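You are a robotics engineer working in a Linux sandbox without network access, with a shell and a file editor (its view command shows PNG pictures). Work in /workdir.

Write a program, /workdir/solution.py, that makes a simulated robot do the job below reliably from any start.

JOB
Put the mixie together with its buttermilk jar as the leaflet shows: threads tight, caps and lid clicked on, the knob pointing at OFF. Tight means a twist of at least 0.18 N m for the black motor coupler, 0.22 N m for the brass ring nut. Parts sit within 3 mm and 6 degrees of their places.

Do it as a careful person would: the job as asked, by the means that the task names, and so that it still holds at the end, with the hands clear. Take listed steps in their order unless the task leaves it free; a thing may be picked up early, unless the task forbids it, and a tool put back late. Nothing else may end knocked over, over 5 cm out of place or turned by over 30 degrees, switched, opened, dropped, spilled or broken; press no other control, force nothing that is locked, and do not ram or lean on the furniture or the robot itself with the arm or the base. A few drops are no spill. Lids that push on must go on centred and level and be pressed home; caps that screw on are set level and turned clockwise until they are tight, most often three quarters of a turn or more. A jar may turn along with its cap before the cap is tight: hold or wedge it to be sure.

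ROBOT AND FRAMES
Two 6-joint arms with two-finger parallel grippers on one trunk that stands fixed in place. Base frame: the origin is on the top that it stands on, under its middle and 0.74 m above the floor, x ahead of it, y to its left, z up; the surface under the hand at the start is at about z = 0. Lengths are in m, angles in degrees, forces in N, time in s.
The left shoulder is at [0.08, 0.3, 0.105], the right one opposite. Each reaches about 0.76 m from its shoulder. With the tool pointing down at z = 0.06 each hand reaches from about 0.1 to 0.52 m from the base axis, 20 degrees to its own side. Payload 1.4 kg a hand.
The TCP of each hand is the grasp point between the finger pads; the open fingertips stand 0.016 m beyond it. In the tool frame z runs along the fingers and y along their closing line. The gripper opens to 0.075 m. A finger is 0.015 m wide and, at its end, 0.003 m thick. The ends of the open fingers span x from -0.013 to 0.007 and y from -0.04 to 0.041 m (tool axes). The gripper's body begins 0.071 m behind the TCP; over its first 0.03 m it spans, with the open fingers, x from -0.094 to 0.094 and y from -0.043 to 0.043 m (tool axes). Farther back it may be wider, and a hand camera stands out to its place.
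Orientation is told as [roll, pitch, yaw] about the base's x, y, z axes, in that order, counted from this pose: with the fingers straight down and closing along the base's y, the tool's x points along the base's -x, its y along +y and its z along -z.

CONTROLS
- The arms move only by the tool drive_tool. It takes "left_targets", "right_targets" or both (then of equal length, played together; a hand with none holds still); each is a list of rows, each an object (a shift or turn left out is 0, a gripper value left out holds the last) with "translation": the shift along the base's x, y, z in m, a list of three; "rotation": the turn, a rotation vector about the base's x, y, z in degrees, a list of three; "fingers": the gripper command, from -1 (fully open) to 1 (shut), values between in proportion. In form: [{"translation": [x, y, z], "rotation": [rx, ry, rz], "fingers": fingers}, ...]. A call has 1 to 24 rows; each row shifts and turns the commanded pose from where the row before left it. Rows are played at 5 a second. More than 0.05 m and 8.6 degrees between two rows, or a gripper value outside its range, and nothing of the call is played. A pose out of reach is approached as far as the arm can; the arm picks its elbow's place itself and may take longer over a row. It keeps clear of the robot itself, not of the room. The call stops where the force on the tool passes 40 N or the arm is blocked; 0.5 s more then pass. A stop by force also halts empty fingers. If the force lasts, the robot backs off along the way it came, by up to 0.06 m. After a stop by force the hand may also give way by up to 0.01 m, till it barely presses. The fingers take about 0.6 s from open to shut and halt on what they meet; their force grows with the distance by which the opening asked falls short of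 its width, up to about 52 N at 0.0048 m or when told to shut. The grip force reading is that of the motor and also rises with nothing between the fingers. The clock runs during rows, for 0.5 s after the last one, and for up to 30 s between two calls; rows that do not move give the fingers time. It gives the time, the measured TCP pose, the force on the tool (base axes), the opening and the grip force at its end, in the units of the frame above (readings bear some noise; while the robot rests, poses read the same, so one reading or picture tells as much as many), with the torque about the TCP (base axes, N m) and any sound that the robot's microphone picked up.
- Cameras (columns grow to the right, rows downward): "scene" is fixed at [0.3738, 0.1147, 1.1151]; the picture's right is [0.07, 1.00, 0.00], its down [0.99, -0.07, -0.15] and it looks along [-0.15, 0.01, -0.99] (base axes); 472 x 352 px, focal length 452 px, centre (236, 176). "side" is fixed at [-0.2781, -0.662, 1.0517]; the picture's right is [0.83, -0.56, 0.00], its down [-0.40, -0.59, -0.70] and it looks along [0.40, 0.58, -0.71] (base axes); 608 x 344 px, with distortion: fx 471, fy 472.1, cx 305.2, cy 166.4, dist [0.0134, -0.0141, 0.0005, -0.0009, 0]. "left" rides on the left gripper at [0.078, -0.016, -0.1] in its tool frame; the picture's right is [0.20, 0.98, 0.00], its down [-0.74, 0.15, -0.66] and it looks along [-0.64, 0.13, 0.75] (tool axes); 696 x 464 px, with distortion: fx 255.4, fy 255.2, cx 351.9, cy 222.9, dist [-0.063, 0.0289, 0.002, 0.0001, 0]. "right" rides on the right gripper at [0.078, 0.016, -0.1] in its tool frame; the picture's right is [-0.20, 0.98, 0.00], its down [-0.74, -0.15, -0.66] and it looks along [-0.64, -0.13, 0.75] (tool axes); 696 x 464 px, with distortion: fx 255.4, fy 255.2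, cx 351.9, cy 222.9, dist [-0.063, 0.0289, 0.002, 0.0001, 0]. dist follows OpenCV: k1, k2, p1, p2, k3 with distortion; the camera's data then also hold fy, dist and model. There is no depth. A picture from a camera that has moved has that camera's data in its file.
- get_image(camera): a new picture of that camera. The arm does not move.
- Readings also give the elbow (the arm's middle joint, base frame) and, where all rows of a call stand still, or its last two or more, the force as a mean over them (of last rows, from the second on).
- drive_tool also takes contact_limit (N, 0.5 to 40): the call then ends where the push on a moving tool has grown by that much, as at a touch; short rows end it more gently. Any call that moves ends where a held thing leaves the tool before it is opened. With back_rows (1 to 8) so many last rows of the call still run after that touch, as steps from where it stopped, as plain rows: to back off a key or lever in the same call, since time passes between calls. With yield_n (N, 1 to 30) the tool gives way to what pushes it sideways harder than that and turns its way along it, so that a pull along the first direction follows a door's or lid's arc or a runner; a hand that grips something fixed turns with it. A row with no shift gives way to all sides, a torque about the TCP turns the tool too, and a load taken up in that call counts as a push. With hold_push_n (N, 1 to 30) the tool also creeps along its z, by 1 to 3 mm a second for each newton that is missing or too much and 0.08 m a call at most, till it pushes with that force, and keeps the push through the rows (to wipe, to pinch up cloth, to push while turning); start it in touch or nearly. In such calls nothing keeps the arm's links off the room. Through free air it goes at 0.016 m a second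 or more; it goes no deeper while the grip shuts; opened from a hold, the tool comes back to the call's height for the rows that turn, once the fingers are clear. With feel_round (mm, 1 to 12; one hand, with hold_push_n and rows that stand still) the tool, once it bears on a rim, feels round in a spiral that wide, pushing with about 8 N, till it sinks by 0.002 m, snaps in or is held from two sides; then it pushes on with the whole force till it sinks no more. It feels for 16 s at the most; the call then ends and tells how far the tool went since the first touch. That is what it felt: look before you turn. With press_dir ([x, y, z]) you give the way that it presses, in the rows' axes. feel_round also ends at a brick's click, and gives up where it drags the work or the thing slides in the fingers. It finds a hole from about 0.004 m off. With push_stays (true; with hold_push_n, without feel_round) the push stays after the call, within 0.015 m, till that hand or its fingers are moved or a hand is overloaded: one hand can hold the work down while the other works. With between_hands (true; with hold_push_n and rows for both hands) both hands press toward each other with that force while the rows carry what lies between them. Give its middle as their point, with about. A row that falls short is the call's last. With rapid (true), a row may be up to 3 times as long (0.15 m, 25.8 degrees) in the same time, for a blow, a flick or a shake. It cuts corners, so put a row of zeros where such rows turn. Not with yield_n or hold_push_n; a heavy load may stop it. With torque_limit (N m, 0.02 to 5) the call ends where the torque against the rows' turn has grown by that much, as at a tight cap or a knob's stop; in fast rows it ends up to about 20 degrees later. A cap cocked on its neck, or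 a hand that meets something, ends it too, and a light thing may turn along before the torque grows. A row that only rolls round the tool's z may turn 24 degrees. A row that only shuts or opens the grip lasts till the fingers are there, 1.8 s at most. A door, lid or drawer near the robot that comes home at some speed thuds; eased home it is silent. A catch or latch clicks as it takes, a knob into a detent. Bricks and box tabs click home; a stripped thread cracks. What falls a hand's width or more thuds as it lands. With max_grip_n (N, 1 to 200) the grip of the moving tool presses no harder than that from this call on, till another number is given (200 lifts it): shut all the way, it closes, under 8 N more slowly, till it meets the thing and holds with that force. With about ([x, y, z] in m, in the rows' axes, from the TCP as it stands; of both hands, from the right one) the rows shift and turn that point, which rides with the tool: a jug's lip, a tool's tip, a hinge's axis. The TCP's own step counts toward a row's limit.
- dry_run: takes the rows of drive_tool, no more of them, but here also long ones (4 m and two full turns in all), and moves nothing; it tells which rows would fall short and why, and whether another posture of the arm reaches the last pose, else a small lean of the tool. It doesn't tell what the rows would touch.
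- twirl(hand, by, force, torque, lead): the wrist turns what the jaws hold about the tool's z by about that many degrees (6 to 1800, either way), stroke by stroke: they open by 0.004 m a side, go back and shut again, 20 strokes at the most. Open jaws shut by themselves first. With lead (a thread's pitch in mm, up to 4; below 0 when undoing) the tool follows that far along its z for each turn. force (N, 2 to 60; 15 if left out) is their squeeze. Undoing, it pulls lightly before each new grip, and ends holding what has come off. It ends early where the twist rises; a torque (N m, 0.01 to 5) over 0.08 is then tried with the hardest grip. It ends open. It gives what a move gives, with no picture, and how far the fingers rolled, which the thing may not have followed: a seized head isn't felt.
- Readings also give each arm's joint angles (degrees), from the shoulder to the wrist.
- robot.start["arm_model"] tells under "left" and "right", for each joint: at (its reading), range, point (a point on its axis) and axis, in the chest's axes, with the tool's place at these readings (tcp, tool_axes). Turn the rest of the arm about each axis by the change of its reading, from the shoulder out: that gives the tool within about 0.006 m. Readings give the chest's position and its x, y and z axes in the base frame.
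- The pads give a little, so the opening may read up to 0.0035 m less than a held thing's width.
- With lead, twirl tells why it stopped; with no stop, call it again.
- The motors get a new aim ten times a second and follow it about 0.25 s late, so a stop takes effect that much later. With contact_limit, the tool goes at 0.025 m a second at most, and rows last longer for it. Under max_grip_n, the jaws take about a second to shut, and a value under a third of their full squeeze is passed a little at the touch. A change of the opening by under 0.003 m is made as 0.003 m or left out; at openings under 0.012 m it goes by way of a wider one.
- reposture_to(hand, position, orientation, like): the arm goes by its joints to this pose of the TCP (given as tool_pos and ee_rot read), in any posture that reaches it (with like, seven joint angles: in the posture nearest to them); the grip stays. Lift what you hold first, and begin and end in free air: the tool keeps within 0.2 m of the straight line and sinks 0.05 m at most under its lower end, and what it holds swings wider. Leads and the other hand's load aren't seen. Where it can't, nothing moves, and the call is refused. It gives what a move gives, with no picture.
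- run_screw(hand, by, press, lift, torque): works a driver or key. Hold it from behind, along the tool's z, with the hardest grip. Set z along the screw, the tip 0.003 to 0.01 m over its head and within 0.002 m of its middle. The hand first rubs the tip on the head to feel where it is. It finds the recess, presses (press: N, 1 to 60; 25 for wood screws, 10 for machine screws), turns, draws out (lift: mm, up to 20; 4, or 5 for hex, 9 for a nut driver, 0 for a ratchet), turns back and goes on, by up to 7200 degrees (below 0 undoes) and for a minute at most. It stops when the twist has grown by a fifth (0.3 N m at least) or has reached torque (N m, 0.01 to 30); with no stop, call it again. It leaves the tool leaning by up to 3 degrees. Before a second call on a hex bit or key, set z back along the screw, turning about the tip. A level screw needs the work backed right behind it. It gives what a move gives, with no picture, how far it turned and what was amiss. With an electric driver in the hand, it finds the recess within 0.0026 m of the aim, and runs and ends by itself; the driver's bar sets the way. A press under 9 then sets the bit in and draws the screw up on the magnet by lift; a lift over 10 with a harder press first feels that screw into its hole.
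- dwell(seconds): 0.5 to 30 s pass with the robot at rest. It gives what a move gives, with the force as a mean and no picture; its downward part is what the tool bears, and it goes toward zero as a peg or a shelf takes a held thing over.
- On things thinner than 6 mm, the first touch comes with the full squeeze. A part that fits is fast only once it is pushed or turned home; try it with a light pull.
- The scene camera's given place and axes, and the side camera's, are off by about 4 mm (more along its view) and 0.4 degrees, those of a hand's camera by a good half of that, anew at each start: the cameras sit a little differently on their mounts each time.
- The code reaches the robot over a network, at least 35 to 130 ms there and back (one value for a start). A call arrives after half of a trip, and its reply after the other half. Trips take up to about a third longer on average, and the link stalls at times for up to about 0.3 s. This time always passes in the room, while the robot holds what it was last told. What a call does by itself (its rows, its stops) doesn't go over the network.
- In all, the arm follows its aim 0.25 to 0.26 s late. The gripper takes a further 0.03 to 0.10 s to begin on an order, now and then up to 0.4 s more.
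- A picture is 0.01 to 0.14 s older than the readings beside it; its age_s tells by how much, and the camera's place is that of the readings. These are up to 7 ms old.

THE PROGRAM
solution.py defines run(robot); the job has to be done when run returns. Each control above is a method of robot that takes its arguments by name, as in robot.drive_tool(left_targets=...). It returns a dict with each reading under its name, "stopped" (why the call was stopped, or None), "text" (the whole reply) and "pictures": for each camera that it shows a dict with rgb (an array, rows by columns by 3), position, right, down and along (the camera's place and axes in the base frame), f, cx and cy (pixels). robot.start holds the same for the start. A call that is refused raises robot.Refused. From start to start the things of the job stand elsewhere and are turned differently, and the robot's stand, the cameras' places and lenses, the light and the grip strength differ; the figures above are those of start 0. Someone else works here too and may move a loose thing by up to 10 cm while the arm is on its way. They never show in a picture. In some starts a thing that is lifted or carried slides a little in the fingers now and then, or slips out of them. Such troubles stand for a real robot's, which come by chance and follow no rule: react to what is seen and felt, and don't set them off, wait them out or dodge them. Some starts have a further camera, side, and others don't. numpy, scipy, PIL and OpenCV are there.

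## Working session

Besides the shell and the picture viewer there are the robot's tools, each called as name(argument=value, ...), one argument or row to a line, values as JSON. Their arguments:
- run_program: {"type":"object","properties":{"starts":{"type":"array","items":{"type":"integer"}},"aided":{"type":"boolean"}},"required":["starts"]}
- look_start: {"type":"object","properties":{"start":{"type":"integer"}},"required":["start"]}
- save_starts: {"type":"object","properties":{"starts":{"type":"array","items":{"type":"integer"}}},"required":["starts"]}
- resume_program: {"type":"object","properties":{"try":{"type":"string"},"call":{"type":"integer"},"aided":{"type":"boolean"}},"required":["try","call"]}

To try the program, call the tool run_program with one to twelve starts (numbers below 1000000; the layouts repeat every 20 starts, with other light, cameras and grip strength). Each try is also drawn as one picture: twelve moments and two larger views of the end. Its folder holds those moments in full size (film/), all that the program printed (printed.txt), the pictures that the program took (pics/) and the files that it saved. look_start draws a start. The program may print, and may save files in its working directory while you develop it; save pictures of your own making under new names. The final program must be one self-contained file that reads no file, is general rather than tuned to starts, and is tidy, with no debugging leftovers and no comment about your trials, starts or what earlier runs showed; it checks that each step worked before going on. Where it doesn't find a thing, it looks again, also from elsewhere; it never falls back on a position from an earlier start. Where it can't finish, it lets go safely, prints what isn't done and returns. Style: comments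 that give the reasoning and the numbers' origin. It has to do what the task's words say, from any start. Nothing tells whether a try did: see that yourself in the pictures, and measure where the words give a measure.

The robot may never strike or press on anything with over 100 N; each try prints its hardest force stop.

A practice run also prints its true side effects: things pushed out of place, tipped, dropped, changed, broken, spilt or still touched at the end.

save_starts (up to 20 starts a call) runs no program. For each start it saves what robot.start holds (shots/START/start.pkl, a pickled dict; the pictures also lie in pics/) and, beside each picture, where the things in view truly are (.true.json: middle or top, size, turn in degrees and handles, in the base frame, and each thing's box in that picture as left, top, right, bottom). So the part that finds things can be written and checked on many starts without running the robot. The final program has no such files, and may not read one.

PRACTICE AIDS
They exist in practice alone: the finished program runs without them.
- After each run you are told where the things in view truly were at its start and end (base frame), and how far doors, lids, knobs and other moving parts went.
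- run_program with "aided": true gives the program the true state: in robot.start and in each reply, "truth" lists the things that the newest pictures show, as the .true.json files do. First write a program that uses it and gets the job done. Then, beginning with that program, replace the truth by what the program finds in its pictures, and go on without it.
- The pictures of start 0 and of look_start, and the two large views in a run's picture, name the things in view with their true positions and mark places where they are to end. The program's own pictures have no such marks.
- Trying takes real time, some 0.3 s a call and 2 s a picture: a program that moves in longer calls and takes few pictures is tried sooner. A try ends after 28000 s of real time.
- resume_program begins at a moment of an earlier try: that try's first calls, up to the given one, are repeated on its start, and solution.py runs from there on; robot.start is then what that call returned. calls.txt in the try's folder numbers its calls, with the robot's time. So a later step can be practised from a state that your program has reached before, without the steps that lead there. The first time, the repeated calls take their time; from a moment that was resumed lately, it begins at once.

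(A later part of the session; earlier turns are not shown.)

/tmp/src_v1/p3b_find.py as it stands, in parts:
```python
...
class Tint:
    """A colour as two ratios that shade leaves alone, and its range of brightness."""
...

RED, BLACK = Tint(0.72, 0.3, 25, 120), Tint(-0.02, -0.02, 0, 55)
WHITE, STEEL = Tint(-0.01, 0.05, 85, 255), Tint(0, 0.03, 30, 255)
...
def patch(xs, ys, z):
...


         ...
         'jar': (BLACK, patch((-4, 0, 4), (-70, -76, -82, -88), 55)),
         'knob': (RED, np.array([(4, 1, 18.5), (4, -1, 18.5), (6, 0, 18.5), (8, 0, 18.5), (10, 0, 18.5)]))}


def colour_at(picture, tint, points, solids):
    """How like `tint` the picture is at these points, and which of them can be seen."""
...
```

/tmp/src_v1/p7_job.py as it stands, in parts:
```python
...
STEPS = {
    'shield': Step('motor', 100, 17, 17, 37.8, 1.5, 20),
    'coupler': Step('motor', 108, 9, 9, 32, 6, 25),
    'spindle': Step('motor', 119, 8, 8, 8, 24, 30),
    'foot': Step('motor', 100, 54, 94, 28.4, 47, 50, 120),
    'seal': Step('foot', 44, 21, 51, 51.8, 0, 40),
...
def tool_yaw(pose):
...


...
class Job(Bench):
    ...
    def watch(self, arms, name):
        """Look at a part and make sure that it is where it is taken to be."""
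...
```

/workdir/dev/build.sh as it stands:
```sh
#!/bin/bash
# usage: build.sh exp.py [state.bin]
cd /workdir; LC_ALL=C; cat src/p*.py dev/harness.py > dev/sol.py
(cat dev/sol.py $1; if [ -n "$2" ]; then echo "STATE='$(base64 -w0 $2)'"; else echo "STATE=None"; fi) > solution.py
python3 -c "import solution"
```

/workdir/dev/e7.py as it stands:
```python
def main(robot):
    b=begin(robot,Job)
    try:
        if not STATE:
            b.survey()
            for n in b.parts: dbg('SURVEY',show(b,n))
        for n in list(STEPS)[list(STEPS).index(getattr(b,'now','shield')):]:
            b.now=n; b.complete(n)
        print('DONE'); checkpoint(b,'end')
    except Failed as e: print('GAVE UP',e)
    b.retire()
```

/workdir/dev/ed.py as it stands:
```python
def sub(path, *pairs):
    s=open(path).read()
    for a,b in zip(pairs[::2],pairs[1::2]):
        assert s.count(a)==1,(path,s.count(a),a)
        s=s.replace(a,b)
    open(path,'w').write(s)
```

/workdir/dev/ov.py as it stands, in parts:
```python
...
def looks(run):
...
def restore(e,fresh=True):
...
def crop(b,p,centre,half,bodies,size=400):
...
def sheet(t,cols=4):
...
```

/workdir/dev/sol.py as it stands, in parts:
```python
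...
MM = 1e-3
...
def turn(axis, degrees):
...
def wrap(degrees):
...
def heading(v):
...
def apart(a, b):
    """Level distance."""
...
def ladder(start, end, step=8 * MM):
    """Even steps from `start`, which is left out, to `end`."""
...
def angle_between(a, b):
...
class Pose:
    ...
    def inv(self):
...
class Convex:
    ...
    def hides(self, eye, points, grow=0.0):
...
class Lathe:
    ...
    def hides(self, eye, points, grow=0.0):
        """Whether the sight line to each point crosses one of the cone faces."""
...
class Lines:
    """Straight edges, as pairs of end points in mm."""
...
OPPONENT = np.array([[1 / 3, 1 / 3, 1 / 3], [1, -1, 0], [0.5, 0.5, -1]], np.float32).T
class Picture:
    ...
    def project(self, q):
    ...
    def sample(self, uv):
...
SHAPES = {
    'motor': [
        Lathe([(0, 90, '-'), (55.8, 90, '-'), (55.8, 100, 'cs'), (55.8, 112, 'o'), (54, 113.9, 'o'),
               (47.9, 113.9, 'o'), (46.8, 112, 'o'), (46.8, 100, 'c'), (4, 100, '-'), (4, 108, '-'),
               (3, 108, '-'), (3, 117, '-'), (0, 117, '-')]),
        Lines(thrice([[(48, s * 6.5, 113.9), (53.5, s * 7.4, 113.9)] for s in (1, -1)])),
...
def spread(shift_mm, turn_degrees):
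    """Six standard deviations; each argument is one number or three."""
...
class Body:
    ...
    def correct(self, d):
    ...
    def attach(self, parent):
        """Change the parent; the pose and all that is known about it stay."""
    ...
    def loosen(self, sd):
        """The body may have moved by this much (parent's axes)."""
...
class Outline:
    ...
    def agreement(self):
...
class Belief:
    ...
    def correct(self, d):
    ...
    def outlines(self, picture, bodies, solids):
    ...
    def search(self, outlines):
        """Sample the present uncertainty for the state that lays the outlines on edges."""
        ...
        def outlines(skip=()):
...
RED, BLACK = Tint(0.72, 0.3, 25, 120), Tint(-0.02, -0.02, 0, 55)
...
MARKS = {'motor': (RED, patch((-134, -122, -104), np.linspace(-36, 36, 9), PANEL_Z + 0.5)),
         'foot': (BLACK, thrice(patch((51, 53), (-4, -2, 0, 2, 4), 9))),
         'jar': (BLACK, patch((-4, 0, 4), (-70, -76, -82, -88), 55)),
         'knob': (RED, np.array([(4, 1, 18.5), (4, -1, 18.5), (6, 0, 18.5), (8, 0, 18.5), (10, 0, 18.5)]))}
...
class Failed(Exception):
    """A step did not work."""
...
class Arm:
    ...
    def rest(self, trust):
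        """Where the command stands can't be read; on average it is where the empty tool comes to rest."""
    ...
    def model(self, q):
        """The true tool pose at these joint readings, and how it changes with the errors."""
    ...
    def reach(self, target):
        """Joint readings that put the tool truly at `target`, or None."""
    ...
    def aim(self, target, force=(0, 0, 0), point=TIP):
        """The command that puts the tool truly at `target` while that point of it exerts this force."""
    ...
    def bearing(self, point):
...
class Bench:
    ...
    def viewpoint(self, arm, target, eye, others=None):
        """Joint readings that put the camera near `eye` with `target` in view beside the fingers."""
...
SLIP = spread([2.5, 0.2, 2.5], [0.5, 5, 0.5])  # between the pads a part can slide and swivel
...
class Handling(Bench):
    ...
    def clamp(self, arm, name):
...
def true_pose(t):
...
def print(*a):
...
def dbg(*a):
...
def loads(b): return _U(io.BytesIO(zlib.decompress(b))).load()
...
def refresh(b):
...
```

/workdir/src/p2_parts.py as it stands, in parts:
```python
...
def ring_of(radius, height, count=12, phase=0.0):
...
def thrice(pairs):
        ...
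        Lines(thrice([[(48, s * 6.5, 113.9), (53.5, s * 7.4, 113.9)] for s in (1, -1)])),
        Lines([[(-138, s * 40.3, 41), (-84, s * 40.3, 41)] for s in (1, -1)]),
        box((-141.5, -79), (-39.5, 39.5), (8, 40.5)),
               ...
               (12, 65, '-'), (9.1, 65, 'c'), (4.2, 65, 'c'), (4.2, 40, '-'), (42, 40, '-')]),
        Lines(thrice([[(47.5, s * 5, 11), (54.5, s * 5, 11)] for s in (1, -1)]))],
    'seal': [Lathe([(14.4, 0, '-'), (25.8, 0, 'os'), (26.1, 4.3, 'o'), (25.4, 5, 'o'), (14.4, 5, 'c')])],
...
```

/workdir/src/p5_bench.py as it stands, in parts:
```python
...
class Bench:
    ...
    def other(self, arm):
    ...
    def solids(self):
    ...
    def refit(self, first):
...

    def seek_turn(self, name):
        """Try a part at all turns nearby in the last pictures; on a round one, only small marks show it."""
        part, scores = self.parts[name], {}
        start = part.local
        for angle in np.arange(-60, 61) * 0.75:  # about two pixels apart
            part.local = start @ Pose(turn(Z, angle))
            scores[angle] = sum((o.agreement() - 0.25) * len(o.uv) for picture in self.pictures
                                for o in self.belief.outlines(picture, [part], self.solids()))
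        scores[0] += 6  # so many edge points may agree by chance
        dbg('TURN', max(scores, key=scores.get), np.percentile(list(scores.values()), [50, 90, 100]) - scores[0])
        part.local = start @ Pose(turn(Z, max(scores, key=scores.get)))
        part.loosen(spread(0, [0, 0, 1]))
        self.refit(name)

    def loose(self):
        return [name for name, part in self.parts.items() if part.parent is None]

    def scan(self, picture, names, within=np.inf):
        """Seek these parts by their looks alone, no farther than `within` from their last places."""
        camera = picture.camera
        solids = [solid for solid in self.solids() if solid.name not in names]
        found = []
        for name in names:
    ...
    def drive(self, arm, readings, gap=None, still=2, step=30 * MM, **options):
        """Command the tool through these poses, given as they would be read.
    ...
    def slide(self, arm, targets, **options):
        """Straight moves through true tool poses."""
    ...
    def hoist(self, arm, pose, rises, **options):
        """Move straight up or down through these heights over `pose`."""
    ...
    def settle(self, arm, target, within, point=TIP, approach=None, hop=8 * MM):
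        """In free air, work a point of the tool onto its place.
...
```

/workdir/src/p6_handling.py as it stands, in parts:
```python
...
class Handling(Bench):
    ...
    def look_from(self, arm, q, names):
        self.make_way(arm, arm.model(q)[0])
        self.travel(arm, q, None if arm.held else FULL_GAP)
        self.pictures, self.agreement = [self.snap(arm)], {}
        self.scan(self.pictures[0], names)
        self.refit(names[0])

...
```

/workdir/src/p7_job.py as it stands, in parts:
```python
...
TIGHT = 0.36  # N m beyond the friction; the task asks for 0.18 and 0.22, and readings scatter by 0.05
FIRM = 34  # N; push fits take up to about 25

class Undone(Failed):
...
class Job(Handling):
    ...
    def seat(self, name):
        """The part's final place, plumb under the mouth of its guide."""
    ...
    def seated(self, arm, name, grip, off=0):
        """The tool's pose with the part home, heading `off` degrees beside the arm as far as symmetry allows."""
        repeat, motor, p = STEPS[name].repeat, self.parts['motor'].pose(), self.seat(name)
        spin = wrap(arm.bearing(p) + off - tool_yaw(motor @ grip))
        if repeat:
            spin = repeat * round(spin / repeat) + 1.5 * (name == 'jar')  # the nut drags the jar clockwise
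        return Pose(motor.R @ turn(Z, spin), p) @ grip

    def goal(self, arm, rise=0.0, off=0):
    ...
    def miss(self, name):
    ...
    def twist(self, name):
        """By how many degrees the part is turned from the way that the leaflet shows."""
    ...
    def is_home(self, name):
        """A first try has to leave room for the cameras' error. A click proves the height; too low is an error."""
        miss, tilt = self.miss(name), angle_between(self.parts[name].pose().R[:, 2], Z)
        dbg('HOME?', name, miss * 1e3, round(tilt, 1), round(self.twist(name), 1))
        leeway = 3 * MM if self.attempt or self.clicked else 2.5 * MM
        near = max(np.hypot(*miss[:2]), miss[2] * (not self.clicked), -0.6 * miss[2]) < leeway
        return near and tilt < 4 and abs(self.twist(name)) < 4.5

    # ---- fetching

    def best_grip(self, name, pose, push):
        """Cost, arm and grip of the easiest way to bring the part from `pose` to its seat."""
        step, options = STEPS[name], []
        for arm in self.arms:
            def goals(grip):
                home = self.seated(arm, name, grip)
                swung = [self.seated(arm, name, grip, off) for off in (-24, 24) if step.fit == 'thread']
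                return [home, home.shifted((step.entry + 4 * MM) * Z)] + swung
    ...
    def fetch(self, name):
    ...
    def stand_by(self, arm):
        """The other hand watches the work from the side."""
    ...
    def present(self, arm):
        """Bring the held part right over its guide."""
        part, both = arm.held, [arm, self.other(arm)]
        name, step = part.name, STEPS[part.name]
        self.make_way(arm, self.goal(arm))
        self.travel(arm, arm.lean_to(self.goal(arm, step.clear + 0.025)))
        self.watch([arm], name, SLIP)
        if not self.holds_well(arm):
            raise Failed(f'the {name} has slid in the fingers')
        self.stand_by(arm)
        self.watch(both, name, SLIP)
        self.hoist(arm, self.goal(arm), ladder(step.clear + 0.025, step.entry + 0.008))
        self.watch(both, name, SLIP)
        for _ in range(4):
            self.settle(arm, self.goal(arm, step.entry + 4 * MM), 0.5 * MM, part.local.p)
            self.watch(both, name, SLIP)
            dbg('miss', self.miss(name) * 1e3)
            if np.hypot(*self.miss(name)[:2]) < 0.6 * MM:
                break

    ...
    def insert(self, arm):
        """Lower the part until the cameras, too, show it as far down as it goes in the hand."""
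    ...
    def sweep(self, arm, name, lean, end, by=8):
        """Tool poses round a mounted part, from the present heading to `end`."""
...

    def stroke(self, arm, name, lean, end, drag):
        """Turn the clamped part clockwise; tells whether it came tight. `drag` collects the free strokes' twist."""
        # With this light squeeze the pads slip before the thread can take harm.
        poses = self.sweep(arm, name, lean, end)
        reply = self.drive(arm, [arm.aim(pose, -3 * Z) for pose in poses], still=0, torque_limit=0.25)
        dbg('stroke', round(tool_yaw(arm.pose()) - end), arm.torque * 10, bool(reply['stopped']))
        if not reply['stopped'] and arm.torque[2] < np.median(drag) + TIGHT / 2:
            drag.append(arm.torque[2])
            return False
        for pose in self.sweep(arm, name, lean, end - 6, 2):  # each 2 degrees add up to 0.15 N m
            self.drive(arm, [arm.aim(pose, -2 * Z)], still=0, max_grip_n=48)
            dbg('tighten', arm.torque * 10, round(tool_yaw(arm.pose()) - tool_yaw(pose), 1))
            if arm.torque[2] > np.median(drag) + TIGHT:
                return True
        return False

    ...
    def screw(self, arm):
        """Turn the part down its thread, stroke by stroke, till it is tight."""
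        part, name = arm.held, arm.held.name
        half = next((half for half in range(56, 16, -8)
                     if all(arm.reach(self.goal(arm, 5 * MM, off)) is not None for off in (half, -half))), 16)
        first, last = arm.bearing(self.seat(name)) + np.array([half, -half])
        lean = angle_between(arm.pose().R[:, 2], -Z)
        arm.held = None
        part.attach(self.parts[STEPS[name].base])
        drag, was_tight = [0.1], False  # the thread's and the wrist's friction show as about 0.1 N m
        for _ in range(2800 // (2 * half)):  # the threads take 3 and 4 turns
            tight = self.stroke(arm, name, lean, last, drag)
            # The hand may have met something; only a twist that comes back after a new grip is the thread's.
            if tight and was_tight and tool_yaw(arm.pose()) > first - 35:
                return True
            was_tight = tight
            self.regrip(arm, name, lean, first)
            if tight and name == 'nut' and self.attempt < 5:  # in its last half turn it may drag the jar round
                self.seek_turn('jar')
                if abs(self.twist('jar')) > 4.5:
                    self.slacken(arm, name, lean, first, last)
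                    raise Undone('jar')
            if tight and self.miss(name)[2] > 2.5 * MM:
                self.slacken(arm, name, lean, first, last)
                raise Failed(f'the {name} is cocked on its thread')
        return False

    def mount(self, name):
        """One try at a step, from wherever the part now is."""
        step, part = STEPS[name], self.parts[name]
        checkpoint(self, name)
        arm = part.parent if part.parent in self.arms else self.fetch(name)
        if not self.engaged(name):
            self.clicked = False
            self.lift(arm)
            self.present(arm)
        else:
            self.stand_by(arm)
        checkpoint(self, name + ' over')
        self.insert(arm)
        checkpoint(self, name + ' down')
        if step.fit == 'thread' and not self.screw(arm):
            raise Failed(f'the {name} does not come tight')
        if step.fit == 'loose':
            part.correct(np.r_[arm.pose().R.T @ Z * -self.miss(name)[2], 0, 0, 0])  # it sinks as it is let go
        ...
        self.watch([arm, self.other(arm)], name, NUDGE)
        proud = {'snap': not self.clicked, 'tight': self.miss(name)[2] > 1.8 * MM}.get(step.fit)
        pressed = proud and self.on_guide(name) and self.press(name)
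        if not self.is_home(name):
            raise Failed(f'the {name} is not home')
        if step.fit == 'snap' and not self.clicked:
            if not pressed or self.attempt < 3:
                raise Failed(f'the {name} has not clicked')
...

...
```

```bash
cd /workdir && cat > /tmp/e.py <<'E'
import sys,re; sys.path.insert(0,'dev')
from ed import sub
s=open('src/p5_bench.py').read()
a=s.index("    def seek_turn("); b=s.index("    def loose(")
s=s[:a]+'''    def seek_handle(self):
        """Try the jar at every turn in the last pictures; only its handle shows which is right."""
        jar, handle = self.parts['jar'], copy.copy(self.parts['jar'])
        jar.shapes, handle.shapes = jar.shapes[:1], jar.shapes[1:]
        jar.loosen(spread(0.5, [1, 1, 0]))
        self.refit('jar')
        scores = dict.fromkeys(np.arange(-180, 180, 0.75), 0.0)  # about two pixels apart
        for angle, picture in itertools.product(scores, self.pictures):
            handle.local = jar.local @ Pose(turn(Z, angle))
            like, seen = colour_at(picture, DARK, handle.pose()(HANDLE * MM)[None], self.solids())
            for o in self.belief.outlines(picture, [handle], self.solids() + [handle]) if like.sum() > 1 else ():
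                scores[angle] += (o.agreement() * like.sum() / seen.sum() - 0.15) * len(o.uv)
        # Up to ten edge points may agree by chance.
        angle = max(scores, key=lambda angle: scores[angle] - min(abs(angle), 10))
        dbg('TURN', angle, round(scores[angle]))
        jar.shapes, jar.local = jar.shapes + handle.shapes, jar.local @ Pose(turn(Z, angle))
        jar.loosen(spread(0, [0, 0, 1]))
        self.refit('jar')

'''+s[b:]
open('src/p5_bench.py','w').write(s)
sub('src/p3b_find.py',
"""(8, 0, 18.5), (10, 0, 18.5)]))}
""","""(8, 0, 18.5), (10, 0, 18.5)]))}
HANDLE = np.vstack([patch((-3, 0, 3), (-64, -70, -76, -82), 48.7)]  # places inside it, for views from the side
                   + [patch((-3, 0, 3), [-93], z) for z in (14, 21, 28, 35)])
""",
"RED, BLACK = Tint(0.72, 0.3, 25, 120), Tint(-0.02, -0.02, 0, 55)","RED, BLACK, DARK = Tint(0.72, 0.3, 25, 120), Tint(-0.02, -0.02, 0, 55), Tint(-0.02, -0.02, 0, 80)")
s=open('src/p7_job.py').read()
a=s.index("    def stroke("); b=s.index("    def mount(")
s=s[:a]+'''    def stroke(self, arm, name, lean, end, drag, torque):
        """Turn the clamped part clockwise; tells whether it stood that torque. `drag` lists the free strokes' twist."""
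        # With this light squeeze the pads slip before the thread can take harm.
        poses = self.sweep(arm, name, lean, end)
        reply = self.drive(arm, [arm.aim(pose, -3 * Z) for pose in poses], still=0, torque_limit=0.25)
        dbg('stroke', round(tool_yaw(arm.pose()) - end), arm.torque * 10, bool(reply['stopped']))
        if not reply['stopped'] and arm.torque[2] < np.median(drag) + TIGHT / 2:
            drag.append(arm.torque[2])
            return False
        for pose in self.sweep(arm, name, lean, end - 6, 2):  # each 2 degrees add up to 0.15 N m
            if arm.gap < STEPS[name].width - 7 * MM:
                raise Failed(f'the fingers have slid off the {name}')
            self.drive(arm, [arm.aim(pose, -2 * Z)], still=0, max_grip_n=48)
            dbg('tighten', arm.torque * 10, round(tool_yaw(arm.pose()) - tool_yaw(pose), 1))
            if arm.torque[2] > np.median(drag) + torque:
                return True
        return False

    def regrip(self, arm, name, lean, end):
        """Open, swing round the part to the heading `end`, and clamp it again."""
        def look():
            self.parts[name].loosen(spread([0.1, 0.1, 0.7], 0.3))
            self.parts[STEPS[name].base].loosen(spread([0.1, 0.1, 0.03], [0.03, 0.03, 0.3]))
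            self.parts['jar'].loosen(spread(0.15, [0.2, 0.2, 0.7]) * (name == 'nut'))
            self.look([arm, self.other(arm)], name)

        self.slide(arm, [arm.pose()], gap=STEPS[name].width + 5 * MM)
        if name == 'nut' and arm.sign * (end - tool_yaw(arm.pose())) < 0:  # at that end the hand hides the nut
            look()
        way = self.sweep(arm, name, lean, end)
        self.settle(arm, way[-1], 1.6 * MM, approach=way, hop=3 * MM)
        arm.rest(0.15)
        look()
        self.clamp(arm, name)

    def slacken(self, arm, name, lean, first, last, degrees):
        for _ in range(int(degrees / (first - last)) + 1):
            self.regrip(arm, name, lean, last)
            poses = self.sweep(arm, name, lean, first)
            self.drive(arm, [arm.aim(pose, -3 * Z) for pose in poses], max_grip_n=48, torque_limit=0.8)

    def screw(self, arm):
        """Turn the part down its thread, stroke by stroke, till it is tight."""
        part, name, step = arm.held, arm.held.name, STEPS[arm.held.name]
        half = next((half for half in range(56, 16, -8)
                     if all(arm.reach(self.goal(arm, 5 * MM, off)) is not None for off in (half, -half))), 16)
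        first, last = arm.bearing(self.seat(name)) + np.array([half, -half])
        lean = angle_between(arm.pose().R[:, 2], -Z)
        arm.held = None
        part.attach(self.parts[step.base])
        drag, was_tight, jams = [0.1], False, 0  # the thread's and the wrist's friction show as about 0.1 N m
        for _ in range(2800 // (2 * half)):  # the threads take 3 and 4 turns
            start = tool_yaw(arm.pose())
            stood = self.stroke(arm, name, lean, last, drag, TIGHT + 0.08 * jams)
            turned = max(start - tool_yaw(arm.pose()), 0)
            part.correct(np.r_[-Z * min(max(self.miss(name)[2], 0), PITCH[name] * turned / 360), 0, 0, 0])
            # The hand may have met something; only a twist that comes back after a new grip is the thread's.
            if stood and was_tight and turned < 35:
                return
            self.regrip(arm, name, lean, first)
            was_tight = stood and self.miss(name)[2] < 2.5 * MM
            jams = jams + 1 if stood and not was_tight else 0
            if jams == 3:
                self.slacken(arm, name, lean, first, last, 60)
                raise Failed(f'the {name} jams on its thread')
            if was_tight and name == 'nut' and not self.jar_is_straight():
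                self.slacken(arm, name, lean, first, last, 200)
                raise Undone('jar')
        raise Failed(f'the {name} does not come tight')

    def jar_is_straight(self):
        """The nut may drag the jar round in its last turn."""
        self.seek_handle()
        return abs(self.twist('jar')) < (4.5 if self.attempt < 4 else 5.5)

'''+s[b:]
open('src/p7_job.py','w').write(s)
sub('src/p7_job.py',
"""FIRM = 34 ""","""PITCH = {'coupler': 1 * MM, 'nut': 2 * MM}
LEAD = {'jar': 2.5}  # degrees by which it is set ahead, since the nut drags it back by 2 to 5
FIRM = 34 """,
""" + 1.5 * (name == 'jar')  # the nut drags the jar clockwise""", """ + LEAD.get(name, 0)""",
"abs(self.twist(name)) < 4.5", "abs(self.twist(name) - LEAD.get(name, 0)) < 4",
"""        if step.fit == 'thread' and not self.screw(arm):
            raise Failed(f'the {name} does not come tight')
""","""        if step.fit == 'thread':
            self.screw(arm)
""",
"""        else:
            self.stand_by(arm)
""","""        else:
            self.stand_by(arm)
            angles = ladder(0, LEAD.get(name, 0) - self.twist(name), 6)
            self.slide(arm, [arm.pose().turned(turn(Z, angle), self.seat(name)) for angle in angles])
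""",
"""        proud = {'snap': not self.clicked, 'tight': self.miss(name)[2] > 1.8 * MM}.get(step.fit)
""","""        # The seal swivels between the pads, so one side of it is left up to 2 mm high.
        proud = step.fit == 'tight' or step.fit == 'snap' and not self.clicked
""",
"""        if step.fit == 'snap' and not self.clicked:
            if not""","""        if name == 'nut' and not self.jar_is_straight():
            raise Failed('the jar has turned')
        if step.fit == 'snap' and not self.clicked:
            if not""")
E
python3 /tmp/e.py; dev/at 027_start105 'CHECKPOINT foot over' 3 34 180 | grep -v '^[0-9]* l n5'
```

```text
look 276 foot:0.74 moto:0.75 whip:0.85 fing:0.85 knob:0.85 nut:0.85 shie:0.74 spin:0.80 coup:0.68 | foot [286.5 4.6 158.7] tilt[0.4 0.2] yaw 115.6 rel [0.1 0 158.6] TRUE [299.8 4 1
miss [0.1 0 58.6]
CHECKPOINT foot over 276 t 475.6 real 703
lower [0.2 -0.1 51.3] 0 1
lower [1.1 -0.6 44] 0 0
lower [0.4 -0.3 37.1] 0 0
lower [0.4 -0.5 29.1] 0 1
lower [0.7 -0.6 22] 0 2
lower [0.6 -0.5 14.8] 0 0
lower [0.4 -0.4 14.9] 0 3
284 l n9 [-3.3 4.9 -4] [2.5 1.9 -0] -> [293.7 -5.7 188.9] [-0.6 -21.6 -57.4] F[-1.1 0.7 0.0] T[-0.14 0.0 -0.01] g26.6/42.4
lower [-0.5 0.1 13.7] 4 9
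286 l n14 [0.4 -0.3 7.6] [0 -0.1 -0.3] -> [294 -6.1 188.8] [-0.8 -21.7 -57.6] F[-1.6 0.6 1.7] T[-0.1 0.01 -0.05] g26.6/42.4
287 l n7 [-4.2 6 -19.2] [2.6 1.8 0] -> [293.3 -5.9 188] [-0.7 -22.6 -57.7] F[1.6 -1.9 10.8] T[0.18 0.26 0.0] g26.6/42.5
lower [-0.1 -0.8 12.6] 8 11
288 l n6 [-4.3 5.8 -12.5] [2.6 1.9 0] -> [292.6 -6 187.2] [-0.8 -22.5 -57.3] F[0.7 -2.9 16.5] T[0.18 0.41 0.04] g26.6/42.3
lower [-0.9 -0.7 11.9] 12 16
289 l n9 [11.4 -15.5 40.7] [-7 -5.2 -0] -> [293.8 -5.7 190.4] [-0.5 -22.0 -57.3] F[-1.6 1.8 -2.7] T[-0.03 -0.03 -0.01] g26.6/42.4
look 291 foot:0.59 moto:0.73 whip:0.84 spin:0.32 fing:0.83 nut:0.88 | foot [286.3 5.3 115.7] tilt[0.3 0.1] yaw 115.9 rel [0.3 0.5 115.6] TRUE [299.8 5 114] top 181 tilt 1 yaw -131.
CHECKPOINT foot down 291 t 501.6 real 755
293 l n7 [0.9 -0 39] [-0.1 -0.3 0] -> [294.9 -5.2 235.5] [-0.2 -23.8 -57.3] F[-2.1 2.5 -2.2] T[-0.01 0.02 0.0] g38.5/0.0
look 295 foot:0.35 nut:0.79 moto:0.72 whip:0.85 spin:0.46 fing:0.90 | foot [287.2 4.4 103.8] tilt[0.1 0.2] yaw 118.7 rel [1.3 -0.4 103.8] TRUE [299.8 5 114] top 179 tilt 0 yaw -131
```

```bash
cd /workdir && cat > dev/fy.py <<'E'
import re,glob,sys
name,rep=sys.argv[1],int(sys.argv[2])
for p in sys.argv[3:]:
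  for f in sorted(glob.glob(f'runs/{p}*/calls.log')):
    s=open(f).read(); o={}
    m=re.search(r'SURVEY motor.*?yaw (\S+) .*yaw (\S+)',s); d=float(m[1])-float(m[2])
    for m in re.finditer(r'(?:look (\d+) .*\| |SURVEY )'+name+r' .*?yaw (\S+) .*yaw (\S+)',s): o[m[1]]=round((float(m[2])-float(m[3])-d+rep/2)%rep-rep/2)
    print(f[5:17],*o.values())
E
python3 dev/fy.py foot 120 019 020 027; python3 dev/fy.py knob 360 027; python3 dev/ov.py 027_start105 $(grep -m1 -A12 'grip foot' runs/027_start105/calls.log | grep -o '#  look [0-9]*' | head -1 | cut -c9-),276 foot 75 o
```

```text
019_start0/c -5 -6 -4 -4 -4 -4 -4 -4 -4 -4 -2
019_start1/c -1 -1 -1 -1 -2 -2 -2 0 -1 -1 -1
019_start19/ 0 -1 -1 -1 -1 -1 -1 -1 0 0 0
019_start2/c 0 -1 -1 -1 -1 -2 -2 -1 -2 -1 -1
019_start3/c 0 2 0 0 0 -2 -1 -1 -1 -1 -1 -1
019_start4/c 0 -1 -1 -1 -1 -1 -1 -1 -1 -2 -1
019_start5/c 1
019_start8/c 0
020_start10/ 0 0 0 0 -1 -2 -2 -1 -1 -1 -1
020_start12/ 0 0 0 0 -1 -1 -1 -1 -1 0 0
020_start13/ 5 3 5 5 5 4 4 4 4 1 1
020_start14/ 0 0 0 0 0 0 0 0 0 0 0 0 1 1
020_start15/ 0 -1 -1 -1 -1 -1 -1 -1 -1 -1 -1
020_start16/ 0 0 0 0 0 0 0 0 -1 0 0
020_start17/ 1
020_start18/ -1 -1 -1 -1 -1 -1 0 0 0 1 1
020_start25/ 0 0 0 0 0 0 0 0 0 0 0 0
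020_start28/ 0 -1 0 0 -1 -1 -1 0 -1 -1 -1
020_start6/c 0 0 0 0 0 0 -1 0 0 0 0
020_start7/c 0 -1 -1 -1 -1 -1 -1 -1 0 -1 -1 -1 -1 0
027_start102 0 0 0 0 -1 -1 -1 -1 -1 -1 -1
027_start103 0 -1 0 0 -1 -1 -1 -1 -1 -1 -1
027_start105 -1 1 -1 -1 0 3 4 6 6 6 6 6 6 6 3 -2
027_start106 1 0 0 0 0 0 0 1 0 0 0
027_start108 -6 -5 -6 -6 -6 -6 -5 -5 -5 -5 -5 -6 -6 0
027_start109 -1 -2 -2 -2 -1 -2 -1 -1 -1 -1 -1
027_start110 1 0 0 0 -1 0 0 0 0 0 0 0
027_start111 0 -1 -1 -1 -1 -1 -1 -1 -1 -1 -1
027_start112 0 -1 -1 -1 -1 -2 -2 0 -1 -1 -1 -1
027_start113 1 1 1 0 0 -1 -1 0 -1 -1 -1
027_start114 1 0 0 0 0 -1 -1 0 -1 -1 -1 -1
027_start117 0 2 0 0 -1 -2 -1 -1 -1 -1 -1
027_start102 2 1 1 0 -1 -1 0 0 0 0 0 0 0 0
027_start103 1 1 0 -1 -1 0 -1 -1 -1 -1 0 0 0
027_start105 2 0 0 0 0 0 0 0 0 0 -1
027_start106 3 0 1 1 1 1 1 1 1 0 1 1
027_start108 5 0 -1 -1 -1 0 0 0 0 1 1
027_start109 0 0 -2 -2 -2 -1 -1 -1 0 -1 0 -1
027_start110 5 4 0 0 0 0 -1 -1 -1 0 0 0
027_start111 4 2 2 0 -1 -1 -1 0 0 -1 -1 0 -1
027_start112 1 1 -1 -2 -2 -2 -2 -2 -2 -2 -1 -1 -1 -1 0
027_start113 5 4 4 1 0 0 -1 -1 -1 0 0 1 1
027_start114 1 1 0 -1 -1 -1 -1 -1 -1 -1 -1 -1 -1 -1 0
027_start117 1 2 0 -1 -1 0 -1 -1 -1 -1 -1 -1
250 {'foot': 0.77, 'jar': 0.66, 'finger': 0.9} foot [222.  358.    4.2] tilt[ 0.  -0.2] yaw -122.3
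276 {'foot': 0.74, 'motor': 0.75, 'whipper': 0.85, 'finger': 0.85, 'knob': 0.85, 'nut': 0.85, 'shield': 0.74, 'spindle': 0.8, 'coupler': 0.68} foot [286.5   4.6 158.7] tilt[0.4 0.2] yaw 115.6 rel [  0.1   0.  158.6]
```

View /workdir/pics/o.png

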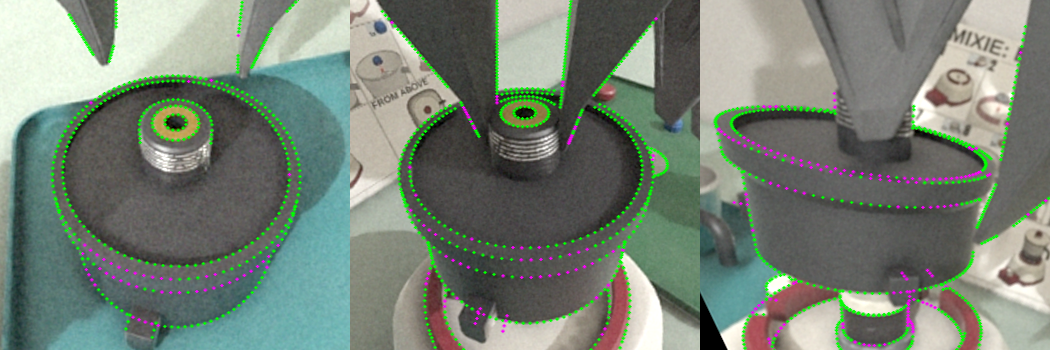

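```bash
cd /workdir && cat > /tmp/e.py <<'E'
import sys,re; sys.path.insert(0,'dev')
from ed import sub
s=open('src/p5_bench.py').read()
a=s.index("    def seek_handle("); b=s.index("    def loose(")
s=s[:a]+'''    def seek_turn(self, name):
        """Try a part at every turn in the last pictures; on a round one, only small marks show which is right."""
        part, marks = self.parts[name], copy.copy(self.parts[name])
        part.shapes, marks.shapes = part.shapes[:1], part.shapes[1:]
        part.loosen(spread(0.3, 0.7))
        self.refit(name)
        tint, points = (DARK, HANDLE) if name == 'jar' else (DARK if name == 'foot' else RED, MARKS[name][1])
        up = part.local.R[:, 2]
        scores = dict.fromkeys(np.arange(-180, 180, 0.75), 0.0)  # about two pixels apart
        for angle, picture in itertools.product(scores, self.pictures):
            marks.local = part.local @ Pose(turn(Z, angle))
            like, seen = colour_at(picture, tint, marks.pose()(points * MM)[None], self.solids())
            for o in self.belief.outlines(picture, [marks], self.solids() + [marks]) if like.sum() > 1 else ():
                scores[angle] += (o.agreement() * like.sum() / seen.sum() - 0.15) * len(o.uv)
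        # Up to ten edge points may agree by chance.
        angle = max(scores, key=lambda angle: scores[angle] - 10 * np.sqrt(abs(angle) / 180))
        dbg('TURN', angle, round(scores[angle]))
        part.shapes, part.local = part.shapes + marks.shapes, part.local @ Pose(turn(Z, angle))
        self.belief.P[part.index, part.index][3:, 3:] += np.outer(up, up) * np.radians(0.7) ** 2
        self.refit(name)

'''+s[b:]
open('src/p5_bench.py','w').write(s)
sub('src/p7_job.py',"self.seek_handle()","self.seek_turn('jar')")
sub('src/p2_parts.py',"""        Lines(thrice([[(47.5, s * 5, 11), (54.5, s * 5, 11)] for s in (1, -1)]))],""",
"""        Lines(thrice([[(54.8, s * 5, 11), end] for s in (1, -1)
                      for end in ((46.5, s * 5, 11), (54.8, s * 5, 1.5), (54.8, 0, 11))]))],""")
E
python3 /tmp/e.py; dev/build.sh dev/e7.py; cat > dev/sk2.py <<'E'
import sys; sys.path.insert(0,'/workdir/dev')
from ov import *
L=[]; sol.dbg=lambda *a:L.append(a)
name=sys.argv[1]; rep=STEPS[name].repeat
for run in sys.argv[3:]:
    es=[e for e in looks(run) if e['names'][:1]==[name] and e['n']>40]; o=[]
    for k in map(int,sys.argv[2].split(',')):
        e=es[k]; b,b.pictures=restore(e); t0=time.time()
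        err=lambda:round((b.twist(name)-e['truth'][name]['yaw']+e['truth']['motor']['yaw']+rep/2)%rep-rep/2,1)
        a=err(); b.seek_turn(name); o.append(f"{a}>{err()} s{L[-1][2]}")
    print(run[4:],' | '.join(o),round(time.time()-t0))
E
export OMP_NUM_THREADS=1 OPENBLAS_NUM_THREADS=1; python3 dev/sk2.py foot 0,1,5,7 027_start105 027_start108 020_start13 019_start0 027_start102 027_start103 027_start106 > /tmp/a.txt 2>&1 & python3 dev/sk2.py knob 1,2,5,7 027_start113 027_start110 027_start105 027_start108 027_start111 027_start112 027_start114 > /tmp/b.txt 2>&1; wait; cat /tmp/a.txt /tmp/b.txt
```

```text
start105 -1.0>-0.2 s10 | -0.9>-0.2 s10 | 4.1>-0.5 s17 | 6.0>-0.5 s22 8
start108 -5.9>-5.4 s0 | -5.9>-0.6 s14 | -6.0>-0.6 s18 | -5.9>-0.6 s16 8
start13 4.7>5.0 s14 | 4.7>4.9 s15 | 3.8>4.8 s18 | 3.9>4.8 s25 8
start0 -4.7>-0.7 s10 | -4.4>-0.7 s12 | -4.6>-0.4 s13 | -4.2>-0.3 s19 9
start102 0.7>-0.4 s15 | -0.1>-0.5 s17 | -0.9>-0.2 s22 | -1.1>-0.1 s23 8
start103 -0.3>-0.5 s10 | -0.5>-0.5 s10 | -1.6>-1.0 s15 | -0.9>-0.3 s18 8
start106 0.9>-0.0 s9 | 0.2>-0.0 s11 | -0.4>0.4 s16 | -0.1>0.6 s14 9
start113 -0.6>-0.1 s5 | -0.4>0.0 s0 | -1.0>-1.0 s0 | 0.0>0.2 s0 3
start110 -1.0>-0.5 s3 | -0.8>-0.7 s0 | -1.2>-1.2 s1 | -0.8>-0.5 s0 3
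start105 -0.3>0.0 s1 | -0.2>0.2 s0 | -0.2>-0.4 s0 | 0.1>0.3 s0 3
start108 -2.3>-1.8 s0 | -2.2>-1.9 s0 | -0.6>-0.3 s0 | -0.0>-0.2 s0 3
start111 -1.7>-1.4 s0 | -1.6>-1.3 s0 | -0.6>-0.3 s0 | -1.2>-0.9 s0 3
start112 -2.0>-1.6 s2 | -1.9>-1.6 s0 | -1.9>-1.6 s7 | -1.8>-1.5 s0 3
start114 -1.1>-0.8 s9 | -1.0>-0.6 s6 | -1.2>-1.0 s3 | -1.1>-0.8 s0 3
```

```bash
cd /workdir && cat > /tmp/e.py <<'E'
import sys,re; sys.path.insert(0,'dev')
from ed import sub
sub('src/p5_bench.py',"""        part.loosen(spread(0.3, 0.7))
        self.refit(name)
        tint, points = (DARK, HANDLE) if name == 'jar' else (DARK if name == 'foot' else RED, MARKS[name][1])
""","""        tint, points = RED if name == 'motor' else DARK, HANDLE if name == 'jar' else MARKS[name][1]
        if name == 'jar':  # the nut also sets it level
            part.loosen(spread(0.5, [1, 1, 0]))
            self.refit(name)
""")
sub('src/p7_job.py',"""        self.hoist(arm, self.goal(arm), ladder(step.clear + 0.025, step.entry + 0.008))
        self.watch(both, name, SLIP)
""","""        self.hoist(arm, self.goal(arm), ladder(step.clear + 0.025, step.entry + 0.008))
        self.watch(both, name, SLIP)
        if name in ('shield', 'spindle', 'foot'):  # the foot's lugs have to meet the motor's slots
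            self.seek_turn('foot' if name == 'foot' else 'motor')
""")
E
python3 /tmp/e.py; dev/build.sh dev/e7.py; cat > dev/sk3.py <<'E'
import sys; sys.path.insert(0,'/workdir/dev')
from ov import *
L=[]; sol.dbg=lambda *a:L.append(a)
for run in sys.argv[1:]:
    o=[]
    for name in ('shield','spindle'):
        e=[e for e in looks(run) if e['names'][:1]==[name] and len(e['pics'])==2][1]; b,b.pictures=restore(e); t0=time.time()
        ns=['motor','nut','lid','whipper','seal','spacer','knob']
        def err():
            A=np.array([complex(*b.parts[n].pose().p[:2]) for n in ns]);B=np.array([complex(*true_pose(e['truth'][n]).p[:2]) for n in ns])
            d=np.median(np.degrees(np.angle((A[1:]-A[0])/(B[1:]-B[0]))))
            return round(wrap(heading(b.parts['motor'].pose().R[:,0])-d-90-e['truth']['motor']['yaw']),1)
        a=err(); b.seek_turn('motor'); o.append(f"{a}>{err()} s{L[-1][2]}")
    print(run[4:],' | '.join(o),round(time.time()-t0))
E
export OMP_NUM_THREADS=1 OPENBLAS_NUM_THREADS=1; python3 dev/sk3.py 027_start105 027_start108 020_start13 019_start0  > /tmp/a.txt 2>&1 & python3 dev/sk3.py 027_start113 027_start110 027_start111 027_start112  > /tmp/b.txt 2>&1; wait; cat /tmp/a.txt /tmp/b.txt
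```

```text
start105 0.4>0.5 s10 | 0.5>0.4 s22 4
start108 -0.1>-0.1 s12 | 0.2>-0.1 s6 3
start13 -5.0>-4.9 s0 | -4.7>-4.8 s0 3
start0 -0.2>0.8 s6 | -0.2>-0.1 s0 3
start113 -0.5>-0.2 s0 | -0.5>-0.4 s0 3
start110 0.2>0.3 s6 | 0.1>0.1 s0 3
start111 0.1>0.8 s3 | -0.1>-0.1 s0 3
start112 0.1>-0.2 s6 | -0.1>0.0 s0 3
```

```bash
cd /workdir && cat > /tmp/e.py <<'E'
import sys,re; sys.path.insert(0,'dev')
from ed import sub
sub('src/p7_job.py',"""        if name in ('shield', 'spindle', 'foot'):  # the foot's lugs have to meet the motor's slots
            self.seek_turn('foot' if name == 'foot' else 'motor')
""","""        if name == 'foot':  # its lugs have to meet the motor's slots
            self.seek_turn(name)
""",
"""    # ---- fetching
""","""    def read_heading(self):
        \"\"\"Look straight at the motor's panel, which tells how the keyed parts have to be turned.\"\"\"
        panel = self.seat('knob')
        arm = min(self.arms, key=lambda arm: apart(arm.points[0], panel))
        eye = panel + self.parts['motor'].pose().R @ [-0.04, 0.04 * arm.sign, 0.17]
        self.look_from(arm, self.viewpoint(arm, panel, eye, []), [])
        self.seek_turn('motor')

    # ---- fetching
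""",
"""        arm = part.parent if part.parent in self.arms else self.fetch(name)
""","""        if step.repeat and part.parent is None:
            self.read_heading()
        arm = part.parent if part.parent in self.arms else self.fetch(name)
""")
sub('src/p6_handling.py',"self.refit(names[0])","self.refit('motor')")
E
python3 /tmp/e.py; dev/build.sh dev/e7.py; sed -i "s/for name in ('shield','spindle'):/for k in (2,4):/; s/e=\[e for e in looks(run) if .*\]\[1\];/e=list(itertools.islice(looks(run),9))[k];/; s/ns=\['motor'.*/ns=['motor']+[n for n in ('nut','lid','whipper','seal','spacer','knob','foot','jar') if n in b.parts]/" dev/sk3.py
export OMP_NUM_THREADS=1 OPENBLAS_NUM_THREADS=1; python3 dev/sk3.py 020_start13 019_start0 027_start102 > /tmp/a.txt 2>&1 & python3 dev/sk3.py 027_start113 027_start110 027_start111 027_start112  > /tmp/b.txt 2>&1; wait; cat /tmp/a.txt /tmp/b.txt; cat > /tmp/v.py <<'E'
import sys; sys.path.insert(0,'/workdir/dev')
from ov import *
import re
for run in ('027_start105','027_start110','027_start113'):
    for tag in ('foot','knob'):
        n=re.search(f'CHECKPOINT {tag} (\\d+)',open(f'runs/{run}/calls.log').read())[1]
        b,_,_=loads(open(f'runs/{run}/state_{n}.bin','rb').read()); refresh(b)
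        def lf(arm,q,n):
            c=arm.model(q)[0]@arm.mount; P=b.parts['motor'].pose()(MARKS['motor'][1]*MM); h=np.zeros(len(P),bool)
            for s in b.parts.values(): h|=s.hides(c.p,P,0)
            print(run,tag,arm.side,(c.p-b.seat('knob'))*1e3,np.degrees(q),h.mean())
        b.look_from=lf; b.seek_turn=lambda n:0; b.read_heading()
E
python3 /tmp/v.py
```

```text
start13 -5.5>0.6 s4 | -5.2>-0.7 s-3 2
Traceback (most recent call last):
  File "/workdir/dev/sk3.py", line 13, in <module>
    a=err(); b.seek_turn('motor'); o.append(f"{a}>{err()} s{L[-1][2]}")
  File "/workdir/dev/sk3.py", line 10, in err
    A=np.array([complex(*b.parts[n].pose().p[:2]) for n in ns]);B=np.array([complex(*true_pose(e['truth'][n]).p[:2]) for n in ns])
                         ~~~~~~~^^^
KeyError: 'motor'
Traceback (most recent call last):
  File "/workdir/dev/sk3.py", line 13, in <module>
    a=err(); b.seek_turn('motor'); o.append(f"{a}>{err()} s{L[-1][2]}")
  File "/workdir/dev/sk3.py", line 10, in err
    A=np.array([complex(*b.parts[n].pose().p[:2]) for n in ns]);B=np.array([complex(*true_pose(e['truth'][n]).p[:2]) for n in ns])
                         ~~~~~~~^^^
KeyError: 'motor'
027_start105 foot left [-41.1  50.5 168.5] [ 43.5 -30.5 142.3  53.9  67.2 113.1] 0.0
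027_start105 knob left [-41.6  49.9 164.6] [ 44.2 -31.  143.2  52.9  67.8 114.4] 0.0
027_start110 foot left [-47.   38.8 174. ] [ 69.4  -2.8 109.   71.7  90.3  -5.6] 0.0
027_start110 knob left [-47.2  36.3 176.4] [ 72.6  -1.4 107.8  73.1  89.7  -8.9] 0.0
027_start113 foot left [-49.9  22.5 163.6] [ 56.9  15.7  88.2  74.2  89.6 -22. ] 0.0
027_start113 knob left [-47.3  22.5 163.4] [ 62.6  15.4  90.3  77.4  87.8 -36.5] 0.0
```

```bash
cd /workdir && cat > /tmp/v.py <<'E'
import sys; sys.path.insert(0,'/workdir/dev')
from ov import *
t=[]
for run,k in (('020_start13',4),('027_start112',4),('027_start110',4)):
    e=list(itertools.islice(looks(run),9))[k]; b,pics=restore(e); b.pictures=pics; print(b.refit('motor')['motor'])
    t.append(crop(b,pics[0],b.parts['motor'].pose()([-.075,0,.06]),.09,[b.parts['motor']],480)[1])
sheet(t)
E
python3 /tmp/v.py; grep -n 'class Lines' -A22 src/p1_geom.py
```

```text
0.7036546468734741
0.8070892095565796
0.7223049998283386
176:class Lines:
177-    """Straight edges, as pairs of end points in mm."""
178-
179-    def __init__(self, pairs):
180-        self.pairs = np.array(pairs, float) * MM
181-
182-    def edges(self, eye, spacing):
183-        out = []
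184-        for i, (a, b) in enumerate(self.pairs):
185-            n = int(np.clip(np.linalg.norm(b - a) / spacing, 2, 40))
186-            f = (np.arange(n) + 0.5) / n
187-            out.append(np.c_[a + f[:, None] * (b - a), np.tile(unit(b - a), (n, 1)), i + f])
188-        out = np.vstack(out)
189-        return out[:, :3], out[:, 3:6], out[:, 6]
190-
191-
192-# Brightness and two colour differences: in these a change of colour counts for more than a shadow.
193-OPPONENT = np.array([[1 / 3, 1 / 3, 1 / 3], [1, -1, 0], [0.5, 0.5, -1]], np.float32).T
194-
195-
196-class Picture:
197-    """One camera picture with its lens model; points are given in the camera's frame."""
198-
```

View /workdir/pics/o.png

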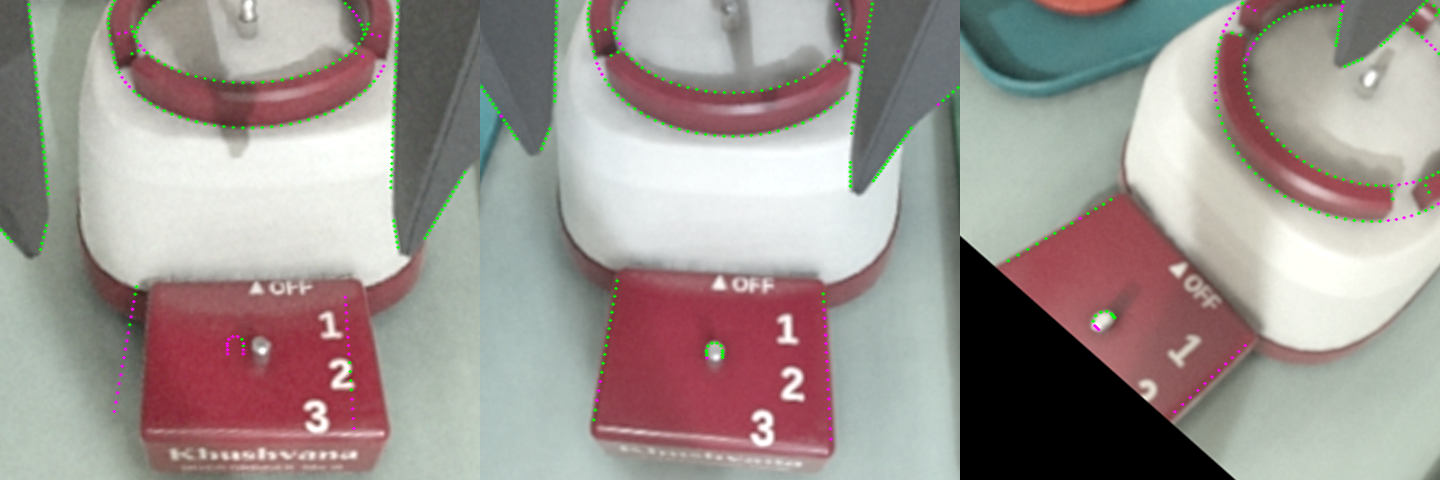

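```bash
cd /workdir && cat > /tmp/v.py <<'E'
import sys; sys.path.insert(0,'/workdir/dev')
from ov import *
L=[]; sol.dbg=lambda *a:L.append(a)
E=[list(itertools.islice(looks(run),9))[4] for run in ('020_start13','027_start112','027_start110','027_start102','027_start103','027_start114','027_start109')]
for w,z in ((41,41),(41.5,40.5),(42,40),(42.5,40)):
    SHAPES['motor'][2]=Lines([[(-138, s * w, z), (-84, s * w, z)] for s in (1, -1)]); o=[]
    for e in E:
        b,b.pictures=restore(e); b.refit('motor'); b.seek_turn('motor'); o.append(f"{L[-1][1]}/{L[-1][2]}/{b.agreement['motor']:.2f}")
    print(w,z,*o)
E
python3 /tmp/v.py
```

```text
41 41 4.5/-1/0.86 0.0/11/0.88 0.0/28/0.78 0.0/5/0.86 0.0/8/0.89 0.0/8/0.90 0.0/36/0.87
41.5 40.5 4.5/0/0.86 0.0/11/0.89 0.0/26/0.77 0.0/5/0.85 0.0/8/0.89 0.0/7/0.89 0.0/37/0.87
42 40 5.25/-1/0.86 0.0/11/0.89 0.0/26/0.75 0.0/5/0.86 0.0/7/0.88 0.0/7/0.89 0.0/35/0.86
42.5 40 5.25/-2/0.80 0.0/4/0.81 0.0/24/0.75 0.0/1/0.80 0.0/3/0.81 0.0/2/0.82 0.0/20/0.79
```

```bash
cd /workdir && sed -i 's/(-138, s \* 40.3, 41), (-84, s \* 40.3, 41)/(-138, s * 41.5, 40.5), (-84, s * 41.5, 40.5)/' src/p2_parts.py && dev/build.sh dev/e7.py && cat > /tmp/v.py <<'E'
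import sys; sys.path.insert(0,'/workdir/dev')
from ov import *
np.set_printoptions(precision=2)
for d in sorted(glob.glob('runs/02[07]_*')):
    e=list(itertools.islice(looks(d[5:]),9))[4]; b,b.pictures=restore(e); p=b.pictures[0]
    if 'motor' not in b.parts: continue
    b.refit('motor'); m=b.parts['motor']; o=[]
    for P in (MARKS['motor'][1],ring_of(51,114,24)):
        P=m.pose()(P*MM); like,seen=colour_at(p,RED,P[None],[]); seen=seen[0]
        if seen.sum()<3: continue
        c=np.median(p.sample(p.project(p.camera.pose().inv()(P[seen]))[None])[0]@OPPONENT,0)
        o+=[round(like.sum()/seen.sum(),2),round(c[0]),c[1:]/(c[0]+10)]
    print(d[9:],*o)
E
python3 /tmp/v.py
```

```text
start10 0.55 55 [0.96 0.42] 0.81 54 [0.72 0.35]
start12 0.3 61 [1.07 0.43] 0.94 62 [0.76 0.32]
start13 0.25 43 [1.13 0.44] 0.79 49 [0.57 0.26]
start14 0.23 55 [1.16 0.48] 0.84 61 [0.71 0.34]
start15 0.35 50 [0.99 0.44] 0.7 48 [0.62 0.32]
start16 0.25 47 [1.15 0.42] 0.88 51 [0.71 0.28]
start17 0.63 53 [0.85 0.34] 0.92 57 [0.7  0.28]
start18 0.54 55 [1.   0.42] 0.76 54 [0.7  0.32]
start25 0.84 75 [0.87 0.34] 0.61 73 [0.62 0.26]
start28 0.65 69 [0.9  0.35] 0.6 70 [0.56 0.23]
start6 0.25 48 [1.1  0.42] 0.88 59 [0.65 0.25]
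start7 0.49 56 [0.91 0.42] 0.87 55 [0.8  0.38]
start102 0.27 41 [1.04 0.43] 0.88 52 [0.69 0.28]
start103 0.32 53 [1.1  0.45] 0.77 55 [0.72 0.34]
start105 0.59 61 [0.98 0.44] 0.62 58 [0.73 0.36]
start106 0.21 42 [1.09 0.44] 0.92 52 [0.67 0.3 ]
start108 0.49 67 [1.02 0.42] 0.64 69 [0.68 0.32]
start109 0.81 59 [0.74 0.36] 0.87 50 [0.77 0.35]
start110 0.86 68 [0.83 0.36] 0.74 56 [0.77 0.34]
start111 0.82 54 [0.7  0.29] 0.82 54 [0.67 0.27]
start112 0.37 47 [1.07 0.39] 0.88 48 [0.68 0.25]
start113 0.27 64 [1.11 0.42] 0.72 72 [0.51 0.23]
start114 0.3 54 [1.1  0.42] 0.84 55 [0.71 0.32]
start117 0.55 43 [0.91 0.38] 0.78 49 [0.73 0.32]
```

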